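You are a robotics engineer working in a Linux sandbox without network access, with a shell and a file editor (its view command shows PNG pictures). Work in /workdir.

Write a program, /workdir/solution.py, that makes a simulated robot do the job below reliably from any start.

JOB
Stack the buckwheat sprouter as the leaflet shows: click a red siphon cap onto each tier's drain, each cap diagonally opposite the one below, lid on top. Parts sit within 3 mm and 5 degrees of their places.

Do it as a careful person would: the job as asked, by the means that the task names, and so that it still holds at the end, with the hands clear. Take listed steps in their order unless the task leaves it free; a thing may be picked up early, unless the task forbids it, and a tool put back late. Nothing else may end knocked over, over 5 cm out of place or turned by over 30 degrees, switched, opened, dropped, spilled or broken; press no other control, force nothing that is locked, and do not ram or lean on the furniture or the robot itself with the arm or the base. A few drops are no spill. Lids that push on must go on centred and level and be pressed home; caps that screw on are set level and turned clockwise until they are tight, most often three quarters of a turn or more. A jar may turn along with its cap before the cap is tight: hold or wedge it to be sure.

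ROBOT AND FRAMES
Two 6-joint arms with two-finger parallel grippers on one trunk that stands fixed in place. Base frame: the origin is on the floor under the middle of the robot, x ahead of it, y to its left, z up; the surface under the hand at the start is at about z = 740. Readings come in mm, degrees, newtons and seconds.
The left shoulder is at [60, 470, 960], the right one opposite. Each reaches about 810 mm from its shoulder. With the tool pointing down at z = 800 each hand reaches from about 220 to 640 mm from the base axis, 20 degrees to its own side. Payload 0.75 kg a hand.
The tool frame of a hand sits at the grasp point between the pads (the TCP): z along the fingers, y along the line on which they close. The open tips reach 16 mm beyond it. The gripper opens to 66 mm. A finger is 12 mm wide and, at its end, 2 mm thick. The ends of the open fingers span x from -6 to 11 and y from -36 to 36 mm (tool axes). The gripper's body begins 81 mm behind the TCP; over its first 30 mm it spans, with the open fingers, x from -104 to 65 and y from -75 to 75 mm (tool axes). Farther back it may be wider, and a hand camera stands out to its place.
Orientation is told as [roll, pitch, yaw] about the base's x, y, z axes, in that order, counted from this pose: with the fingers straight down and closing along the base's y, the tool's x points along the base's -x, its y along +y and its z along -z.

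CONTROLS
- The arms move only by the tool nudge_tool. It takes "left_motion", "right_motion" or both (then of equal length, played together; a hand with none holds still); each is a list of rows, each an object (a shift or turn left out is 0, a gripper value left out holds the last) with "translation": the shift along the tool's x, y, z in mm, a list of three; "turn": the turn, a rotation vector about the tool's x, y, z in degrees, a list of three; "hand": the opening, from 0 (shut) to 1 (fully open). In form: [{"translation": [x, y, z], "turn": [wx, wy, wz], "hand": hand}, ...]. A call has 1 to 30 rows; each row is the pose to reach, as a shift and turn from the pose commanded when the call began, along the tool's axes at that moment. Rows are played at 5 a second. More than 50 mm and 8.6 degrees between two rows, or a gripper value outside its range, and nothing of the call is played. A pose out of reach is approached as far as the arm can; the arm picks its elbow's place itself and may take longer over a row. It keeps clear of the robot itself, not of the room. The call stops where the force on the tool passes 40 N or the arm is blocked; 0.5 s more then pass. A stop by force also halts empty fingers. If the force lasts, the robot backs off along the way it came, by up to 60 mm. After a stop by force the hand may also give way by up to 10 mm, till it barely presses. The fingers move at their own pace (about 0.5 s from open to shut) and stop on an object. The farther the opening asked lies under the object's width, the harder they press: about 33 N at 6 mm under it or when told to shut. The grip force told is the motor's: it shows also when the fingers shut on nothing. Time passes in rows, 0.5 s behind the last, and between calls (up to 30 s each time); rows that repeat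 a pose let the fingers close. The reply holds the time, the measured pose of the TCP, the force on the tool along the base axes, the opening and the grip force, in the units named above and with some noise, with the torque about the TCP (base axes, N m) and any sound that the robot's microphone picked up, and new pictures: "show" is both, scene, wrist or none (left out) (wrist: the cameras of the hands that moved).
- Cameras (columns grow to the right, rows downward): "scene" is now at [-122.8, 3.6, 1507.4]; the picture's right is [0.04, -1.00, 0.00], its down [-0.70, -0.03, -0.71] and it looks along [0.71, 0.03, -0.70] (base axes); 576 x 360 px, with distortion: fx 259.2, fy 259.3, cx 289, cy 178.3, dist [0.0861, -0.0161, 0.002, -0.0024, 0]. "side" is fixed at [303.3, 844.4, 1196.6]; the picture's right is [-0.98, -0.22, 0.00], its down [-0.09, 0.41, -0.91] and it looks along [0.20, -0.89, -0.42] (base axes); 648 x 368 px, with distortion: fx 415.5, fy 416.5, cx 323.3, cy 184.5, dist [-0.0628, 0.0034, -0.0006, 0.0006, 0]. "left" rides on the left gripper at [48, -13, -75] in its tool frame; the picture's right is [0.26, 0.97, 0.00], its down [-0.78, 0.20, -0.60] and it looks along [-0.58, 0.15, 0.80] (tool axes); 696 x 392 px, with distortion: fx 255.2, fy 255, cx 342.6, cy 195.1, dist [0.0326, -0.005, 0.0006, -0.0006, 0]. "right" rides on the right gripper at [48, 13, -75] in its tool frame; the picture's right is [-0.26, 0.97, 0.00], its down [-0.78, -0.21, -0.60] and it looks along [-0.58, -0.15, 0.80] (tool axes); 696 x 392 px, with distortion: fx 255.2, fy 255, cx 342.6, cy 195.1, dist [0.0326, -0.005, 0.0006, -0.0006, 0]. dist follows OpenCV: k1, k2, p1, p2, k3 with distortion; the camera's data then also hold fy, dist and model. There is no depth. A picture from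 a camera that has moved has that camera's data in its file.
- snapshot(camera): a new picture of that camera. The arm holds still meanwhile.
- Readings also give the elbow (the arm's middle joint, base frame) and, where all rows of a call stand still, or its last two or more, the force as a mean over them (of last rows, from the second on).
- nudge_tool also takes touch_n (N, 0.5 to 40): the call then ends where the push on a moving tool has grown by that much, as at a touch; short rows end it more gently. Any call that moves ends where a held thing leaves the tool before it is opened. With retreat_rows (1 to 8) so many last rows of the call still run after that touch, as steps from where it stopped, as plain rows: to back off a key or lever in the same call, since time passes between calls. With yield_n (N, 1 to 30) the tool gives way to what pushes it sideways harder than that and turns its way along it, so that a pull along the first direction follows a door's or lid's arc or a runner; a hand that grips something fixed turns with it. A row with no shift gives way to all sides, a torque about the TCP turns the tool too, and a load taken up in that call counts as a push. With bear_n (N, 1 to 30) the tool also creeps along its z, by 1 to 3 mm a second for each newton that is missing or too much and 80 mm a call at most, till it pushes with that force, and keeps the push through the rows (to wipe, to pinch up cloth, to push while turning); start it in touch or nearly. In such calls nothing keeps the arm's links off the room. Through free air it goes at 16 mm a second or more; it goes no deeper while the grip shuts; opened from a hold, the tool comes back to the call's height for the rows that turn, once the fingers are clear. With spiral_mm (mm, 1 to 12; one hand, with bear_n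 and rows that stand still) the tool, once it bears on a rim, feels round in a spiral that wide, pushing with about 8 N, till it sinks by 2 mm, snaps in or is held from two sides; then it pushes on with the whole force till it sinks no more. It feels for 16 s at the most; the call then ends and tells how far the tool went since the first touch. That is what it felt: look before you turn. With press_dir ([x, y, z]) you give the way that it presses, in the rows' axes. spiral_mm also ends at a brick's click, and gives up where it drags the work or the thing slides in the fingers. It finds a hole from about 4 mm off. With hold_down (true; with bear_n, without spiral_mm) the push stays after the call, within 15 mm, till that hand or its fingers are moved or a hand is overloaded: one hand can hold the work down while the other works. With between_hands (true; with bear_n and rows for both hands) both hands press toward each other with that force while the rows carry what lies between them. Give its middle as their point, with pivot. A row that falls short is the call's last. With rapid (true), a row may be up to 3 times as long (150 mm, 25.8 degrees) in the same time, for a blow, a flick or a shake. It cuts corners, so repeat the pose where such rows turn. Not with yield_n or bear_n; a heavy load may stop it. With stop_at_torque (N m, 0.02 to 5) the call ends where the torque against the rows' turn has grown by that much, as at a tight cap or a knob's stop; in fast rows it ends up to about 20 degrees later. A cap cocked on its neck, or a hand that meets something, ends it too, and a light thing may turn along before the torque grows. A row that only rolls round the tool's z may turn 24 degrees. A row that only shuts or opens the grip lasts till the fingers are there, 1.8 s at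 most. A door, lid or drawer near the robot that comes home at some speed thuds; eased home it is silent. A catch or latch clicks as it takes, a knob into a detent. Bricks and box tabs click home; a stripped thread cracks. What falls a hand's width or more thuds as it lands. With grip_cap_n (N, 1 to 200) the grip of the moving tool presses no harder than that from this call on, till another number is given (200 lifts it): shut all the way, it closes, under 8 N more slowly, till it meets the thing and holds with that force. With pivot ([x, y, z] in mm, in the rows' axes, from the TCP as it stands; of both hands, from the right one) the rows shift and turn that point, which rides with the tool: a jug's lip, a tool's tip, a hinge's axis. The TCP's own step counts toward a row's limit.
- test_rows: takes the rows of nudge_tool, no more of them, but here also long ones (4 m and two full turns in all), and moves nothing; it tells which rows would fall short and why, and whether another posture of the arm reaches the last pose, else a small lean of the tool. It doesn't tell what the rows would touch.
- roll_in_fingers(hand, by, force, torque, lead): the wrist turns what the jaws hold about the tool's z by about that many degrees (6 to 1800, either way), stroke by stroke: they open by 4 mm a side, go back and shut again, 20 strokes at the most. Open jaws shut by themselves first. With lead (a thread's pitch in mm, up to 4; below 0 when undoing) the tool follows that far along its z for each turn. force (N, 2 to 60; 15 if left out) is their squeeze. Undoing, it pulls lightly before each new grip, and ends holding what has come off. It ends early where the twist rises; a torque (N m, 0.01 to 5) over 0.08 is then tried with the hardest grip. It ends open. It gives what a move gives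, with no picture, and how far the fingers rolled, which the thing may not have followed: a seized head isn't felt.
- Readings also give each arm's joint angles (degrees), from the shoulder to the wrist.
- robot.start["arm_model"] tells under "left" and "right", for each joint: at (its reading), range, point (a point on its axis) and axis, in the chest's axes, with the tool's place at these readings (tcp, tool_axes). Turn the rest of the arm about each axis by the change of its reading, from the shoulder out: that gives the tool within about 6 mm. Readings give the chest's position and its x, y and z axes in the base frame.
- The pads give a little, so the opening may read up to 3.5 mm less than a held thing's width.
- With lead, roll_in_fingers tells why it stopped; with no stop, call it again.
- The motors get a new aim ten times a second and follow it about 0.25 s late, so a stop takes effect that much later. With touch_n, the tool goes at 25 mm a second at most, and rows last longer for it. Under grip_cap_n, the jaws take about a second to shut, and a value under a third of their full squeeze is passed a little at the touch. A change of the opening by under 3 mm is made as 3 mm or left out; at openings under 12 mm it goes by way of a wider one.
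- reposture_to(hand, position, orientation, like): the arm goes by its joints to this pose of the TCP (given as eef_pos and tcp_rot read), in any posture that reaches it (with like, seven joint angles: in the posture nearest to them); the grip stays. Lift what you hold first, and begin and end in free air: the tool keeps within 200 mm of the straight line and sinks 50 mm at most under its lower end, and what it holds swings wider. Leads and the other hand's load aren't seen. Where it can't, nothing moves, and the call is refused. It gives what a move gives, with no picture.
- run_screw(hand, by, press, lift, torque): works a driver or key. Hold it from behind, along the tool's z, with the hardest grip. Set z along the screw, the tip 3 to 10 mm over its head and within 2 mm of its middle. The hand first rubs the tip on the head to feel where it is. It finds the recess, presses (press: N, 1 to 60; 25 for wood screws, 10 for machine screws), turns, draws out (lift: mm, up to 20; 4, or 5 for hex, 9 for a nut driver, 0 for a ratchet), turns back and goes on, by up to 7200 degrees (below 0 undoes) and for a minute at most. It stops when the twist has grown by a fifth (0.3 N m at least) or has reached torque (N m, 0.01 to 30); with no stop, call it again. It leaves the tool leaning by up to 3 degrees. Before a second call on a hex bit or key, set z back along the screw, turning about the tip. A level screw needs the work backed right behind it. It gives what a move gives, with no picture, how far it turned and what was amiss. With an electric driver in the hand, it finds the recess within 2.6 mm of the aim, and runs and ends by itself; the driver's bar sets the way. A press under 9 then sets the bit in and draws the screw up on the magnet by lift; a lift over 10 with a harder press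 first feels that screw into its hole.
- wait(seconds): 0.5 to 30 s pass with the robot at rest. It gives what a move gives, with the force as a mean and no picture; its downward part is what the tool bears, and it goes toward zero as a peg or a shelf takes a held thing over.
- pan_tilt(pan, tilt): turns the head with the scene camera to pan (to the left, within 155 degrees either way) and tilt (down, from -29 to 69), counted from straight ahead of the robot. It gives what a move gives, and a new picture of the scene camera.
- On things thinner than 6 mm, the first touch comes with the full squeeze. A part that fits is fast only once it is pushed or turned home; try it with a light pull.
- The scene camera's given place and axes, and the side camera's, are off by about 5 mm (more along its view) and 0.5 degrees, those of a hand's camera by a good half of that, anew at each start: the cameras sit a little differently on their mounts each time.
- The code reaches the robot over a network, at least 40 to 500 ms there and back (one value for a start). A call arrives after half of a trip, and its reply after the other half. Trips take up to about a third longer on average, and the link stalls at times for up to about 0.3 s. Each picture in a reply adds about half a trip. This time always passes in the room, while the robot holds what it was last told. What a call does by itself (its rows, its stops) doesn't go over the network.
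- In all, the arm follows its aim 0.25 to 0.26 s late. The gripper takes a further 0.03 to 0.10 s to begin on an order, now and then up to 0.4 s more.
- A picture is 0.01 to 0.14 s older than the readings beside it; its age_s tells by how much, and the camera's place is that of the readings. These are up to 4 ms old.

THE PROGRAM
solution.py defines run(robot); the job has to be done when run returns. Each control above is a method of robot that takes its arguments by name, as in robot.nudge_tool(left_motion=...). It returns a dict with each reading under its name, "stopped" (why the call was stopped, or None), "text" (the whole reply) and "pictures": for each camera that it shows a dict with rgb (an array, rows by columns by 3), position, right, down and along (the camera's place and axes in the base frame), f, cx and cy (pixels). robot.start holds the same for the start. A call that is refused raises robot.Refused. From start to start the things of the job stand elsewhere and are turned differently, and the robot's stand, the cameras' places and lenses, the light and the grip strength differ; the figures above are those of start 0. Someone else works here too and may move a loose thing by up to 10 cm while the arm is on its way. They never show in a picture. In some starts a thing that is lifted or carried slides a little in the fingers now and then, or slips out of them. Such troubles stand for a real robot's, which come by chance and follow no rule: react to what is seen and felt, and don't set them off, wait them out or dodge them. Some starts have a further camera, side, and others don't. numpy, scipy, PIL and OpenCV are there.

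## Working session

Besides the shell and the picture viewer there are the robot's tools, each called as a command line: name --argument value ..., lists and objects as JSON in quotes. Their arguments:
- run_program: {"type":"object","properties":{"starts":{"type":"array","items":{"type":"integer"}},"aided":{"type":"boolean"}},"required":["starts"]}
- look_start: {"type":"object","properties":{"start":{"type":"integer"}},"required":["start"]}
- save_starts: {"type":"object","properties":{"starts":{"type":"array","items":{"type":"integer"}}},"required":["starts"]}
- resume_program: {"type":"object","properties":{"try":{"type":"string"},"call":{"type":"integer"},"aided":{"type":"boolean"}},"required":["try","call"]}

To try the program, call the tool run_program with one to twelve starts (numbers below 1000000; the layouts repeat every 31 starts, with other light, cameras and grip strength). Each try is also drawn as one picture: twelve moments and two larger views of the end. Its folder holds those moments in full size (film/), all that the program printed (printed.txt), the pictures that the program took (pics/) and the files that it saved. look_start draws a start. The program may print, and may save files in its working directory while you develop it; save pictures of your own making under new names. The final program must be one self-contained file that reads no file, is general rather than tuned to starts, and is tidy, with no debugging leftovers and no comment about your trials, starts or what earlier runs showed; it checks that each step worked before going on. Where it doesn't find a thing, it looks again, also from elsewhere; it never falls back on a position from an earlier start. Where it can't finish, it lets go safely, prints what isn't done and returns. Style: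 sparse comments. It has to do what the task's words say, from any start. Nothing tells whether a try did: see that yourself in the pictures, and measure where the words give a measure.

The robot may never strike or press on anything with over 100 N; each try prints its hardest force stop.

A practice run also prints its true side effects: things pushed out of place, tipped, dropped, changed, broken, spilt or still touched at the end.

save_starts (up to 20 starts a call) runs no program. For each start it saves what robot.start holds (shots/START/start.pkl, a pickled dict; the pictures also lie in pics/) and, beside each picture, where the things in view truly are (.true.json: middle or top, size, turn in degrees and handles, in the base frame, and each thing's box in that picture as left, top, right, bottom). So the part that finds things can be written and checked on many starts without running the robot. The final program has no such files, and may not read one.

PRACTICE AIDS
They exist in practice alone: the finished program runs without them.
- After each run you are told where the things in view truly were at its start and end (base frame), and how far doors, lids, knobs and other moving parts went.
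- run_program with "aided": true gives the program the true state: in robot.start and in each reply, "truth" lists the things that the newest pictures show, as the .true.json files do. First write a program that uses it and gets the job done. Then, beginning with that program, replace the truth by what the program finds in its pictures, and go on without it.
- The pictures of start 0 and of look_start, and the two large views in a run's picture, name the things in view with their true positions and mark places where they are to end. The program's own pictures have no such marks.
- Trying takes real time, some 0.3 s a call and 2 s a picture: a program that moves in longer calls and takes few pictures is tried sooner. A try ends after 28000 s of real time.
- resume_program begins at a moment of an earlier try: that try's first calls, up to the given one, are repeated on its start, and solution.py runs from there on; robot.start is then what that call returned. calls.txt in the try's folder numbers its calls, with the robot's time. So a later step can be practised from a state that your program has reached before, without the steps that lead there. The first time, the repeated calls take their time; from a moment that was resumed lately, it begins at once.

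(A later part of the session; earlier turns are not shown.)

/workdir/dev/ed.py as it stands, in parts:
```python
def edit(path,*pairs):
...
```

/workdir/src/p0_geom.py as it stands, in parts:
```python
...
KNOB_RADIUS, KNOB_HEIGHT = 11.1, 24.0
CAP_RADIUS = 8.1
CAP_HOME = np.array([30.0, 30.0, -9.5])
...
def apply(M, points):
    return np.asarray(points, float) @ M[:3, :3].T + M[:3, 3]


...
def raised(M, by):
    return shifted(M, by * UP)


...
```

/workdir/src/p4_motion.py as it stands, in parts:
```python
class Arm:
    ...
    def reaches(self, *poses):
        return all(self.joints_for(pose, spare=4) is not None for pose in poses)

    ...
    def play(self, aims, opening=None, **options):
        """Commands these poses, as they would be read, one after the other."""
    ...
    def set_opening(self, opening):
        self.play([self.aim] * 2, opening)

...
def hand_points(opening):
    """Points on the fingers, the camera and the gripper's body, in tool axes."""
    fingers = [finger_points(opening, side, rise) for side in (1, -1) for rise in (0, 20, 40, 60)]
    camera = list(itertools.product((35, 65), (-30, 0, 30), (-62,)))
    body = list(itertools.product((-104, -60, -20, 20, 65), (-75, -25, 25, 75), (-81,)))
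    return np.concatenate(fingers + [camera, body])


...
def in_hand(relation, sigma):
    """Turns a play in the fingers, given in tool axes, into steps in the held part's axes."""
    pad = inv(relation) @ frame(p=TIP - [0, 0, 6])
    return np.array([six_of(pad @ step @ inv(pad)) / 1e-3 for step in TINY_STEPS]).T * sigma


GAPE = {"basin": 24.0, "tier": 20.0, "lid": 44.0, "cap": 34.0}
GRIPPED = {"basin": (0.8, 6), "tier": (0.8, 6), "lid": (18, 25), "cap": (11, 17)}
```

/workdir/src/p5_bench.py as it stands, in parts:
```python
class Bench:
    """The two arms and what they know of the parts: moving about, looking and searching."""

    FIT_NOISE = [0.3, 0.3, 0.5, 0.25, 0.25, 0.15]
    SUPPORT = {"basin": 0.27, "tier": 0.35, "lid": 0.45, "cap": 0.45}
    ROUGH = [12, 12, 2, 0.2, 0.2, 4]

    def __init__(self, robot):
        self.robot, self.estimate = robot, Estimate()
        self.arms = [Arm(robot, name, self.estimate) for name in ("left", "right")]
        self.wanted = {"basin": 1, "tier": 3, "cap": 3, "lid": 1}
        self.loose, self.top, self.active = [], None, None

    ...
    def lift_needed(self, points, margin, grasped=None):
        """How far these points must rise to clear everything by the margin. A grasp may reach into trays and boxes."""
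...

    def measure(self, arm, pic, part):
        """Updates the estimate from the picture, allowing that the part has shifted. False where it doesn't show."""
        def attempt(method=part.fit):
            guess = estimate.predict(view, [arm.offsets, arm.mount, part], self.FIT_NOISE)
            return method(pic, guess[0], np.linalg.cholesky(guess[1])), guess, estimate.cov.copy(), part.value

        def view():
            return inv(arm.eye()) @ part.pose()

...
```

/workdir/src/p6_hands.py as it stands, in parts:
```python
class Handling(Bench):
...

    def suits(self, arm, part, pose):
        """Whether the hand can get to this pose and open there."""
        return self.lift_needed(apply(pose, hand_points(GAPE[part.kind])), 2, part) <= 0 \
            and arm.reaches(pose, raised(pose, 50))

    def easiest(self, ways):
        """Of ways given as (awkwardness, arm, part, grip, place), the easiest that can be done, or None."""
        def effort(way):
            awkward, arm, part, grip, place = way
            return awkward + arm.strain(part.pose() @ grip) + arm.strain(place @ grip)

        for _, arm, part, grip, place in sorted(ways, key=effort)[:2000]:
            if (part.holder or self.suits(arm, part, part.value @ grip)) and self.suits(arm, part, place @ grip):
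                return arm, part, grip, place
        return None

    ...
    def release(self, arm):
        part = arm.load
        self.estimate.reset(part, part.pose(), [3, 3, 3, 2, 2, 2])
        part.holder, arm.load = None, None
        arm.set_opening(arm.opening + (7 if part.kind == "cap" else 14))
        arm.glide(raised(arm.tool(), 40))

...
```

```bash
cd /workdir && cat src/p7_job.py dev/hook.py dev/st.py dev/ed.py
```

```text
class Job(Handling):
    """The steps of the leaflet. The stack is built where both hands can reach it."""

    SITE = 305.0

    def get_ready(self):
        for arm in self.arms:
            arm.go_home()
        self.survey()
        for arm in self.arms:
            for x, y in ((300, 120), (300, 200), (280, 50)):
                self.travel(arm, flat(x, y * arm.side, TABLE + 110, -70 * arm.side) @ frame(DOWN))
                if arm.calibrate_camera():
                    break
            mine = sorted((part for part in self.loose if part.middle()[1] * arm.side > 0 and part.kind != "basin"),
                          key=lambda part: (part.kind == "cap", norm(part.middle() - arm.shoulder)))
            # Seeing one part from several sides tells the arm's joint offsets.
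            for part, spin in itertools.product(mine[:1], (0, 60, -60)):
                part.inspected |= bool(self.sight(arm, part, self.over(arm, part.value[:3, 3], spin)))
            for part in mine[1:]:
                self.inspect(part)

    def choose(self, parts, seats):
        """The easiest way to bring one of the parts to one of these seats on the stack."""
        way = self.easiest(self.ways(parts, [self.top.value @ seat for seat in seats]))
        if way:
            return *way[:3], inv(self.top.value) @ way[3]
        shoulder = min((arm.shoulder for arm in self.arms), key=lambda place: norm(place - self.top.middle()))
        way = self.easiest([(awkward + norm(way[-1][:3, 3] - shoulder) / 5, *way)
                            for awkward, *way in self.ways(parts[:1], self.rests(parts[0]))])
        if way:
            self.carry(*way)
        raise Setback(f"no hand can bring the {parts[0].kind} to the stack")

    def add_to_stack(self, part, z):
        level = flat(*part.value[:2, 3], z, bearing(part.value[:3, 0]))
        self.estimate.assume(part, level, [30, 30, 0.5, 0.1, 0.1, 30])
        self.loose.remove(part)
        self.wanted[part.kind] -= 1
        self.top = part

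    def fetch_basin(self):
        basin = self.parts("basin")[0]
        sites = sorted(self.rests(basin, self.SITE, 15), key=lambda place: abs(place[1, 3]))[:4]
        way = self.easiest(self.ways([basin], sites))
        if way is None:
            raise Setback("no hand can reach the basin")
        self.carry(*way)
        self.look(self.active, basin)
        self.add_to_stack(basin, TABLE + basin.height)

    def seats(self, kind):
        """Where the next tier or the lid may sit on the stack. A half turn puts a drain opposite the one below."""
        turns = [180] if kind == self.top.kind else range(0, 360, 90)
        return [flat(0, 0, HEIGHT[kind] - FOOT, turn) for turn in turns]

    def seated(self, part):
        misses = [six_of(inv(self.top.value @ seat) @ part.pose()) for seat in self.seats(part.kind)]
        return any(norm(m[:2]) < 12 and abs(m[2]) < 4.2 and norm(m[3:5]) < 1.8 and abs(m[5]) < 5 for m in misses)

    def next_tier(self, tiers):
        """The tier and the seat that make this and the later tiers and caps easiest to reach."""
        def effort(tier, level, seat):
            place = self.top.value @ seat @ flat(0, 0, level * (tier.height - FOOT), 180 * level)
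            cap = max(arm.strain(self.over(arm, apply(place, CAP_HOME))) for arm in self.arms)
            return cap + min(awkward + arm.strain(tier.value @ grip) + arm.strain(place @ grip)
                             for awkward, arm, _, grip, _ in self.ways([tier], [place]))

        def total(plan):
            order, k = plan
            return norm(order[0].middle() - self.top.middle()) / 30 * (self.top.kind == "basin") \
                + sum(efforts[tier, level, k] for level, tier in enumerate(order))

        seats = self.seats("tier")
        efforts = {(tier, level, k): effort(tier, level, seat)
                   for tier in tiers for level in range(len(tiers)) for k, seat in enumerate(seats)}
        order, k = min(itertools.product(itertools.permutations(tiers), range(len(seats))), key=total)
        return order[:1], [seats[k]]

    def nest(self, arm, part, grip, seat):
        def goal(above):
            return raised(self.top.value @ seat @ inv(part.value), above)

        self.take(arm, part, grip)
        for _ in range(4):
            self.look(arm, self.top, goal(0))
            self.travel(arm, goal(FOOT + 17))
            self.glance(arm)
            arm.settle(goal(FOOT + 4), 0.8)
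            arm.lower(goal(-2))
            self.glance(arm)
            if self.seated(part):
                break
        self.release(arm)
        for spin in (0, 45):
            self.look(arm, part, self.over(arm, part.value[:3, 3], spin))
            if self.seated(part):
                return part
        raise Setback(f"the {part.kind} does not sit down in the stack")

    def stack(self, kind):
        parts = self.parts(kind)
        part = next((part for part in parts if self.seated(part)), None)
        if part is None:
            plan = self.next_tier(parts) if kind == "tier" else (parts, self.seats(kind))
            part = self.nest(*self.choose(*plan))
        self.add_to_stack(part, self.top.value[2, 3] + part.height - FOOT)
        for arm in self.arms:
            arm.clicked = False

    def sight_drain(self, arm):
        tier, pic = self.top, self.glance(arm)
        self.measure(arm, pic, tier)
        self.estimate.loosen(tier, [1, 1, 0, 0, 0, 0])
        guess = self.estimate.predict(lambda: inv(arm.eye()) @ tier.value @ frame(p=DRAIN),
                                      [arm.offsets, arm.mount, tier], np.full(6, 0.1))
        fit = fit_edges(pic, drain_edges, guess[0], np.linalg.cholesky(guess[1]), dark_green_inside)
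        if fit.support > 0.35 and fit.seen > 0.4:
            self.estimate.correct(guess, fit)

    def set_cap(self, arm, cap, grip, seat):
        def goal(above):
            return raised(self.top.value @ seat @ inv(cap.value), above)

        def sinks_to(above, within):
            arm.lower(goal(above))
            return arm.clicked or arm.tool()[2, 3] < goal(above + within)[2, 3]

        self.take(arm, cap, grip)
        for _ in range(6):
            self.look(arm, self.top, goal(0))
            self.travel(arm, goal(50))
            self.sight_drain(arm)
            arm.settle(goal(DRAIN_HEIGHT + 4), 0.6)
            if sinks_to(5, 4) and sinks_to(0, 6):
                arm.press(28, arm.tool()[2, 3] - goal(-3)[2, 3])
                return self.release(arm)
        raise Setback("the cap does not find the drain")

    def cap_on_drain(self):
        arm = self.nearest_arm(self.top)
        pic = self.look(arm, self.top)
        return cap_height(pic, inv(arm.eye()) @ self.top.value) < 5

    def push_cap(self):
        """Presses a cap that stands on the drain with the shut fingertips."""
        arm, place = self.nearest_arm(self.top), apply(self.top.value, CAP_HOME)
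        R = self.over(arm, place)[:3, :3]
        on_cap = frame(R, place - R @ TIP)
        self.travel(arm, raised(on_cap, 30), 0)
        arm.settle(raised(on_cap, 8), 1)
        arm.lower(on_cap)
        arm.press(35, 5)
        arm.glide(raised(on_cap, 30))

    def fit_cap(self):
        def at_drain():
            place = apply(self.top.value, DRAIN)
            return [cap for cap in self.loose if cap.kind == "cap" and norm((cap.middle() - place)[:2]) < 20]

        if not (at_drain() and self.cap_on_drain()):
            for _ in range(6):
                caps = self.parts("cap")
                fallen = [cap for cap in caps if lean_of(cap.value) > 45]
                if not fallen:
                    break
                self.turn_cap(fallen[0])
            else:
                raise Setback("a fallen cap will not stand up")
            self.set_cap(*self.choose(caps, [flat(*CAP_HOME, turn) for turn in range(0, 360, 30)]))
        for pushes in range(3):
            if not self.cap_on_drain():
                raise Setback("the cap is not on the drain")
            if any(arm.clicked for arm in self.arms):
                break
            if pushes == 2:
                print("A cap was pressed down on its drain, but no click was heard.")
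            else:
                self.push_cap()
        self.loose = [part for part in self.loose if part not in at_drain()]
        self.wanted["cap"] -= 1

    def recover(self):
        """Gets the working hand empty and clear."""
        arm = self.active
        if arm and arm.load:
            self.unload(arm)
        if arm:
            self.travel(arm, raised(arm.tool(), 5), None)
        self.park()

    def persist(self, step, *arguments, tries=7):
        for attempt in range(tries):
            try:
                if attempt:
                    self.recover()
                return step(*arguments)
            except (Setback, self.robot.Refused) as trouble:
                reason = str(trouble)
        raise Setback(reason)


def run(robot):
    job = Job(robot)
    steps = [("finding the parts", job.get_ready), ("basin", job.fetch_basin)]
    for level in ("lowest", "middle", "top"):
        steps += [(f"{level} tier", job.stack, "tier"), (f"{level} cap", job.fit_cap)]
    steps.append(("lid", job.stack, "lid"))
    try:
        while steps:
            job.persist(*steps[0][1:])
            steps.pop(0)
        print("The sprouter is stacked.")
    except Setback as trouble:
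        print(f"Not done: {', '.join(step[0] for step in steps)} ({trouble}).")
    try:
        job.persist(job.recover, tries=3)
    except Setback as trouble:
        print(f"The hands are not clear ({trouble}).")


# ---- development hook ----
import pickle, traceback, time
_L = {'calls': [], 'fits': [], 'pics': [], 'notes': []}
np.set_printoptions(precision=1, suppress=True, linewidth=200)
_K = {'sprouting tier': 'tier', 'sprouter lid': 'lid', 'sprouter drip basin': 'basin', 'siphon cap': 'cap'}
def note(*a):
    _L['notes'].append(f"#{len(_L['calls'])} " + ' '.join(map(str, a)))
def _truth(part):
    T = [t for t in (_L.get('truth') or []) if _K.get(t['name']) == part.kind]
    if not T: return ''
    t = min(T, key=lambda t: norm(np.array(t['centre']) - apply(part.pose(), [0, 0, -part.height / 2])))
    return f"true {t['centre']} y{t['yaw']} t{t['tilt']}"
class _Proxy:
    def __init__(s, r): s.r = r; s.start = r.start; s.Refused = r.Refused
    def __getattr__(s, n):
        def call(**kw):
            rep = getattr(s.r, n)(**kw)
            _L['calls'].append((n, kw, {k: v for k, v in rep.items() if k != 'pictures'}))
            if rep.get('pictures'): _L['truth'] = rep.get('truth')
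            for l in rep['text'].split('\n'):
                if not l.startswith(('left', 'right', 't:', 'chest', 'head', 'taken', 'truth')) and l.strip(): note('  |', l[:260])
            return rep
        return call
def _logfit(pic, f, pose, spread, edges, kind, held, text):
    if not hasattr(pic, 'no'):
        pic.no = len(_L['pics']); _L['pics'].append(dict(rgb=pic.rgb, focal=pic.focal, centre=pic.centre, dist=pic.dist, pose=pic.pose))
    if text: note(f"  fit{len(_L['fits'])} {kind}{'*' * held} {text} sup {f.support:.2f} seen {f.seen:.2f} chi {f.surprise:.1f}", six_of(inv(pose) @ f.pose))
    _L['fits'].append(dict(pic=pic.no, call=len(_L['calls']), guess=pose, pose=f.pose, spread=spread, info=f.info, edges=edges, free=np.packbits(pic.free > .5), support=f.support, seen=f.seen, kind=kind, held=held))
_pf = Part.fit
def _partfit(s, pic, pose, spread):
    f = _pf(s, pic, pose, spread); g = _L['fits'][-1] if _L['fits'] else None
    quiet = g and g['pic'] == getattr(pic, 'no', -1) and np.allclose(g['guess'], pose) and f.support < g['support'] + .07
    _logfit(pic, f, pose, spread, s.edges(inv(f.pose)[:3, 3]), s.kind, bool(s.holder), '' if quiet else 'e' if s.seeds is None else 's'); return f
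Part.fit = _partfit
_cp = cap_posture
def cap_posture(pics, middle):
    r = _cp(pics, middle); k = len(_L['fits'])
    for pic in pics:
        v = inv(pic.pose) @ r; _logfit(pic, Fit(v, None), v, None, Part('cap').edges(inv(v)[:3, 3]), 'posture', False, '')
    _L.setdefault('postures', []).append((list(range(k, len(_L['fits']))), middle, r, _L.get('truth'))); return r
def _wrap(cls, name, show=None):
    f = getattr(cls, name)
    def g(*a, **k):
        if not show: note(name.upper())
        r = f(*a, **k)
        if show: note(name, show(r, *a))
        return r
    setattr(cls, name, g)
for _n in ('fetch_basin', 'stack', 'fit_cap', 'survey', 'release', 'turn_cap', 'unload', 'push_cap', 'candidates'): _wrap(Job, _n)
_wrap(Job, 'easiest', lambda r, *a: r and f"{r[0].name} {r[1].kind} {r[1].middle()} from {r[0].polar(r[1].pose() @ r[2]).round()} to {r[0].polar(r[3] @ r[2]).round()}")
_wrap(Job, 'inspect', lambda r, job, p: f"{p.kind} {p.inspected} {p.middle()} lean {lean_of(p.value):.0f} ax {bearing(p.value[:3, 2]):.0f} {_truth(p)}")
def _seat(r, job, p):
    m = min((six_of(inv(job.top.value @ s) @ p.pose()) for s in job.seats(p.kind)), key=norm)
    if norm(m[:2]) < 60: _L.setdefault('marks', []).append(f"{p.kind[0] if p.holder else '='}{m[2]:.0f}{'' if r else '!'}")
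    return f"{r} {m} {_truth(p)}"
_wrap(Job, 'seated', _seat)
def _low(r, arm, goal):
    if arm.load and arm.load.kind == 'cap': _L.setdefault('marks', []).append(f"c{arm.load.pose()[2, 3] - apply(_L['job'].top.value, CAP_HOME)[2]:.0f}")
    return f"{arm.tool()[:3, 3] - goal[:3, 3]} F {arm.force}"
_wrap(Arm, 'lower', _low)
_ch = cap_height
def cap_height(*a):
    r = _ch(*a); note('cap_height', round(r, 1)); _L.setdefault('marks', []).append(f"={r:.0f}"); return r
_fo = Arm.follow
def _follow(s, path, opening=None, free=True, **k):
    q0, lag = s.q, s.lag.copy(); _fo(s, path, opening, free, **k)
    _L.setdefault('moves', []).append((s.name, len(_L['calls']), len(path), free, s.joints_for(path[-2], s.q) if len(path) > 1 else q0, s.joints_for(path[-1], s.q), s.q, lag))
Arm.follow = _follow
_init = Setback.__init__
def _sb(s, *a): note('SETBACK', *a); _init(s, *a)
Setback.__init__ = _sb
_ji = Job.__init__
def _jinit(s, r): _L['job'] = s; _ji(s, r)
Job.__init__ = _jinit
_run = run
def run(robot):
    t0 = time.process_time()
    try: _run(_Proxy(robot))
    except Exception: note(traceback.format_exc()); print('EXC', traceback.format_exc()[-60:])
    finally:
        job = _L.pop('job', None)
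        for a in job.arms: note(a.name, 'offsets', a.offsets.value, 'mount', a.mount.value[:3, 3], 'lag', a.lag[1:].round(2).tolist())
        note('cpu', round(time.process_time() - t0))
        _L['start'] = {k: v for k, v in robot.start.items() if k != 'pictures'}
        open('notes.txt', 'w').write('\n'.join(_L['notes']) + '\n'); pickle.dump(_L, open('log.pkl', 'wb'))
from v import *
for run in sorted(glob.glob(f'/workdir/runs/{sys.argv[1]}*')):
    L=load(run.split('/')[-1]); s=''
    s=' '.join(L.get('marks',[]))
    print(run.split('/')[-1][4:],s,'snaps',sum('snap' in n for n in L['notes']))
    for n in L['notes']:
        if 'SETBACK' in n or 'PUSH' in n or 'TURN_' in n or 'FAULT' in n or 'Error' in n or ('heard' in n and 'snap' not in n) or 'PRINT' in n: print('    ',n.replace('; the commanded pose is now the measured one','')[-130:] if 'Error' in n else n.replace('; the commanded pose is now the measured one','')[:130])
def edit(path,*pairs):
    path='/workdir/'+path; s=open(path).read()
    for a,b in zip(pairs[::2],pairs[1::2]):
        if isinstance(a,tuple):
            assert s.count(a[0])==1,(s.count(a[0]),a[0]); i=s.index(a[0]); j=s.index(a[1],i+1) if a[1] else len(s); s=s[:i]+b+s[j:]
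        else:
            assert s.count(a)==1,(s.count(a),a); s=s.replace(a,b)
    open(path,'w').write(s)
```

```bash
cd /workdir/dev && cat > /tmp/e.py <<'EOF'
from ed import edit
edit('src/p0_geom.py','CAP_RADIUS = 8.1','CAP_RADIUS = 7.95')
edit('src/p4_motion.py','GAPE = {"basin": 24.0, "tier": 20.0, "lid": 44.0, "cap": 34.0}','GAPE = {"basin": 24.0, "tier": 20.0, "lid": 44.0, "cap": 28.0}\nLET_GO = {"basin": 16.0, "tier": 16.0, "lid": 36.0, "cap": 21.0}')
edit('src/p6_hands.py',
('    def suits(self, arm, part, pose):','    def easiest'),
'''    def suits(self, arm, part, pose, openings=GAPE):
        """Whether the hand can get to this pose and open there."""
        return self.lift_needed(apply(pose, hand_points(openings[part.kind])), 2, part) <= 0 \\
            and arm.reaches(pose, raised(pose, 50))

''',
'''            if (part.holder or self.suits(arm, part, part.value @ grip)) and self.suits(arm, part, place @ grip):''',
'''            if (part.holder or self.suits(arm, part, part.value @ grip)) \\
                    and self.suits(arm, part, place @ grip, LET_GO):''',
'arm.set_opening(arm.opening + (7 if part.kind == "cap" else 14))','arm.set_opening(LET_GO[part.kind])')
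edit('src/p5_bench.py','"cap": 0.45}','"cap": 0.35}',
'''        play = in_hand(part.value, [4, 0.5, 4, 1, 6, 1]) if part.holder else \\
            [12, 12, 0.5, 0.1, 0.1, 8] if part is self.top else [12, 12, 4, 3, 3, 8]
''','''        play = self.play(part)
''',
'    def measure(self, arm, pic, part):','''    def play(self, part):
        """How far a part may have shifted since it was last seen."""
        if part.holder:
            return in_hand(part.value, [4, 0.5, 4, 1, 6, 1])
        if part.kind == "cap":
            return [12, 12, 4, 0.1, 0.1, 0.1]
        return [12, 12, 0.5, 0.1, 0.1, 8] if part is self.top else [12, 12, 4, 3, 3, 8]

    def measure(self, arm, pic, part):''')
EOF
PYTHONPATH=. python3 /tmp/e.py && cd .. && ./mk.sh dev
```

```text
(no output)
```

run_program --starts '[6,12,13]' --aided true

```text
start 6: the program ran to its end; ended at 593 s after 247 calls; force stops 0; side effects: none; picture: runs/017_start6/film.png
truly, at the start (base frame, mm): sprouting tier middle [484.0, 191.0, 763.0], turned 2.0 degrees; sprouting tier middle [628.0, 221.0, 763.0], turned -88.0 degrees; sprouting tier middle [600.0, -363.0, 763.0], turned 177.0 degrees; sprouter lid middle [456.0, -344.0, 760.0], turned -93.0 degrees; sprouter drip basin middle [536.0, -102.0, 758.0], turned -148.0 degrees; siphon cap middle [450.0, 320.0, 753.0], turned -88.0 degrees; siphon cap middle [505.0, 322.0, 753.0], turned -88.0 degrees; siphon cap middle [449.0, -459.0, 753.0], turned -93.0 degrees; sprouter parts tray middle [553.0, 238.0, 745.0], turned -88.0 degrees; sprouter fittings tray middle [524.0, -388.0, 745.0], turned -93.0 degrees
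truly, at the end (base frame, mm): sprouting tier middle [303.0, 0.0, 789.0], turned -90.0 degrees; sprouting tier middle [305.0, -1.0, 853.0], turned -91.0 degrees; sprouting tier middle [304.0, 0.0, 821.0], turned 90.0 degrees; sprouter lid middle [305.0, 0.0, 882.0], turned -1.0 degrees; sprouter drip basin middle [303.0, 0.0, 758.0], turned 180.0 degrees; siphon cap middle [274.0, 30.0, 821.0], turned -123.0 degrees; siphon cap middle [334.0, -31.0, 853.0], turned -88.0 degrees; siphon cap middle [333.0, -30.0, 789.0], turned -33.0 degrees; brown gift box lid flap middle [315.0, -689.0, 741.0], turned to 0.0 degrees (shut 90.0, open 0.0); brown gift box left lid wing middle [215.0, -782.0, 741.0], turned to 0.0 degrees (shut 90.0, open 0.0); brown gift box lid middle [315.0, -785.0, 741.0], turned to 0.0 degrees (shut 90.0, open 0.0); sprouter fittings tray middle [524.0, -388.0, 745.0], turned -93.0 degrees; brown gift box right lid wing middle [415.0, -782.0, 741.0], turned to 0.0 degrees (shut 90.0, open 0.0); brown gift box back wall middle [315.0, -886.0, 741.0], turned to -0.0 degrees (shut 90.0, open 0.0); brown gift box left back ear middle [205.0, -886.0, 741.0], turned to 0.0 degrees (shut 90.0, open 0.0)
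truly, parts that move: brown gift box lid flap turns from 90 (shut) to 0 (open) degrees: 0 at the start, 0 to 0 on the way, 0 at the end; brown gift box left lid wing turns from 90 (shut) to 0 (open) degrees: 0 at the start, 0 to 0 on the way, 0 at the end; brown gift box lid turns from 90 (shut) to 0 (open) degrees: 0 at the start, 0 to 0 on the way, 0 at the end; brown gift box right lid wing turns from 90 (shut) to 0 (open) degrees: 0 at the start, 0 to 0 on the way, 0 at the end; brown gift box back wall turns from 90 (shut) to 0 (open) degrees: -0 at the start, -0 to -0 on the way, -0 at the end; brown gift box left back ear turns from 90 (shut) to 0 (open) degrees: 0 at the start, 0 to 0 on the way, 0 at the end; brown gift box right back ear turns from 90 (shut) to 0 (open) degrees: 0 at the start, 0 to 0 on the way, 0 at the end
The sprouter is stacked.

start 12: the program ran to its end; ended at 574 s after 262 calls; force stops 0; side effects: none; picture: runs/017_start12/film.png
truly, at the start (base frame, mm): sprouting tier middle [466.0, 232.0, 763.0], turned -8.0 degrees; sprouting tier middle [613.0, 237.0, 763.0], turned -98.0 degrees; sprouting tier middle [605.0, -326.0, 763.0], turned -175.0 degrees; sprouter lid middle [460.0, -328.0, 760.0], turned -85.0 degrees; sprouter drip basin middle [538.0, -77.0, 758.0], turned 72.0 degrees; siphon cap middle [453.0, 365.0, 753.0], turned -98.0 degrees; siphon cap middle [508.0, 357.0, 753.0], turned -98.0 degrees; siphon cap middle [470.0, -443.0, 753.0], turned -85.0 degrees; sprouter fittings tray middle [533.0, -362.0, 745.0], turned -85.0 degrees; sprouter parts tray middle [541.0, 267.0, 745.0], turned -98.0 degrees
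truly, at the end (base frame, mm): sprouting tier middle [306.0, 0.0, 789.0], turned 179.0 degrees; sprouting tier middle [306.0, -1.0, 821.0], turned -1.0 degrees; sprouting tier middle [306.0, -1.0, 853.0], turned 179.0 degrees; sprouter lid middle [307.0, -1.0, 882.0], turned -1.0 degrees; sprouter drip basin middle [306.0, 0.0, 758.0], turned 180.0 degrees; siphon cap middle [336.0, 29.0, 821.0], turned -129.0 degrees; siphon cap middle [276.0, -31.0, 853.0], turned -159.0 degrees; siphon cap middle [276.0, -30.0, 789.0], turned -27.0 degrees; brown gift box lid flap middle [315.0, -689.0, 741.0], turned to 0.0 degrees (shut 90.0, open 0.0); brown gift box left lid wing middle [215.0, -782.0, 741.0], turned to 0.0 degrees (shut 90.0, open 0.0); brown gift box lid middle [315.0, -785.0, 741.0], turned to 0.0 degrees (shut 90.0, open 0.0); brown gift box right lid wing middle [415.0, -782.0, 741.0], turned to 0.0 degrees (shut 90.0, open 0.0); sprouter fittings tray middle [533.0, -362.0, 745.0], turned -85.0 degrees; sprouter parts tray middle [541.0, 267.0, 745.0], turned -98.0 degrees; brown gift box back wall middle [315.0, -886.0, 741.0], turned to -0.0 degrees (shut 90.0, open 0.0); brown gift box left back ear middle [205.0, -886.0, 741.0], turned to 0.0 degrees (shut 90.0, open 0.0)
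truly, parts that move: brown gift box lid flap turns from 90 (shut) to 0 (open) degrees: 0 at the start, 0 to 0 on the way, 0 at the end; brown gift box left lid wing turns from 90 (shut) to 0 (open) degrees: 0 at the start, 0 to 0 on the way, 0 at the end; brown gift box lid turns from 90 (shut) to 0 (open) degrees: 0 at the start, 0 to 0 on the way, 0 at the end; brown gift box right lid wing turns from 90 (shut) to 0 (open) degrees: 0 at the start, 0 to 0 on the way, 0 at the end; brown gift box back wall turns from 90 (shut) to 0 (open) degrees: -0 at the start, -0 to -0 on the way, -0 at the end; brown gift box left back ear turns from 90 (shut) to 0 (open) degrees: 0 at the start, 0 to 0 on the way, 0 at the end; brown gift box right back ear turns from 90 (shut) to 0 (open) degrees: 0 at the start, 0 to 0 on the way, 0 at the end
The sprouter is stacked.

start 13: the program ran to its end; ended at 613 s after 283 calls; force stops 0; side effects: none; picture: runs/017_start13/film.png
truly, at the start (base frame, mm): sprouting tier middle [485.0, 290.0, 763.0], turned 0.0 degrees; sprouting tier middle [630.0, 315.0, 763.0], turned -90.0 degrees; sprouting tier middle [613.0, -266.0, 763.0], turned 179.0 degrees; sprouter lid middle [468.0, -254.0, 760.0], turned -91.0 degrees; sprouter drip basin middle [531.0, -3.0, 758.0], turned -132.0 degrees; siphon cap middle [455.0, 420.0, 753.0], turned -90.0 degrees; siphon cap middle [510.0, 420.0, 753.0], turned -90.0 degrees; siphon cap middle [466.0, -369.0, 753.0], turned -91.0 degrees; sprouter parts tray middle [555.0, 335.0, 745.0], turned -90.0 degrees
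truly, at the end (base frame, mm): sprouting tier middle [301.0, 1.0, 789.0], turned -90.0 degrees; sprouting tier middle [302.0, 1.0, 853.0], turned -90.0 degrees; sprouting tier middle [301.0, 1.0, 821.0], turned 90.0 degrees; sprouter lid middle [302.0, 2.0, 882.0], turned 0.0 degrees; sprouter drip basin middle [300.0, 0.0, 758.0], turned -180.0 degrees; siphon cap middle [332.0, -29.0, 853.0], turned 150.0 degrees; siphon cap middle [271.0, 31.0, 821.0], turned -150.0 degrees; siphon cap middle [331.0, -29.0, 789.0], turned -31.0 degrees; brown gift box lid flap middle [315.0, -589.0, 741.0], turned to 0.0 degrees (shut 90.0, open 0.0); brown gift box left lid wing middle [215.0, -682.0, 741.0], turned to 0.0 degrees (shut 90.0, open 0.0); brown gift box lid middle [315.0, -685.0, 741.0], turned to 0.0 degrees (shut 90.0, open 0.0); brown gift box right lid wing middle [416.0, -682.0, 741.0], turned to 0.0 degrees (shut 90.0, open 0.0); brown gift box back wall middle [315.0, -786.0, 741.0], turned to -0.0 degrees (shut 90.0, open 0.0); brown gift box left back ear middle [205.0, -786.0, 741.0], turned to 0.0 degrees (shut 90.0, open 0.0); brown gift box right back ear middle [426.0, -786.0, 741.0], turned to 0.0 degrees (shut 90.0, open 0.0); granola bar middle [510.0, -720.0, 748.0], turned -87.0 degrees
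truly, parts that move: brown gift box lid flap turns from 90 (shut) to 0 (open) degrees: 0 at the start, 0 to 0 on the way, 0 at the end; brown gift box left lid wing turns from 90 (shut) to 0 (open) degrees: 0 at the start, 0 to 0 on the way, 0 at the end; brown gift box lid turns from 90 (shut) to 0 (open) degrees: 0 at the start, 0 to 0 on the way, 0 at the end; brown gift box right lid wing turns from 90 (shut) to 0 (open) degrees: 0 at the start, 0 to 0 on the way, 0 at the end; brown gift box back wall turns from 90 (shut) to 0 (open) degrees: -0 at the start, -0 to -0 on the way, -0 at the end; brown gift box left back ear turns from 90 (shut) to 0 (open) degrees: 0 at the start, 0 to 0 on the way, 0 at the end; brown gift box right back ear turns from 90 (shut) to 0 (open) degrees: 0 at the start, 0 to 0 on the way, 0 at the end
The sprouter is stacked.
```

```bash
cd /workdir/dev && python3 st.py 017; cp -r ../src /tmp/src_v2
```

```text
start12 t-1 =-2 c3 c1 =-0 t2 =2 c4 c2 =0 t1 =1 c5 c0 =-0 l2 =1 snaps 3
start13 t2 =1 c4 c2 =0 t1 =0 c5 c2 =-0 t2 =1 c1 c1 =0 l-0 =1 snaps 3
     #53 SETBACK the right arm was stopped: stopped in row 6 (right hand): the held thing left the tool
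start6 t2 =2 c5 c1 =-0 t3 =2 c4 c1 =0 t3 =2 c3 c0 =0 l1 =1 snaps 3
```

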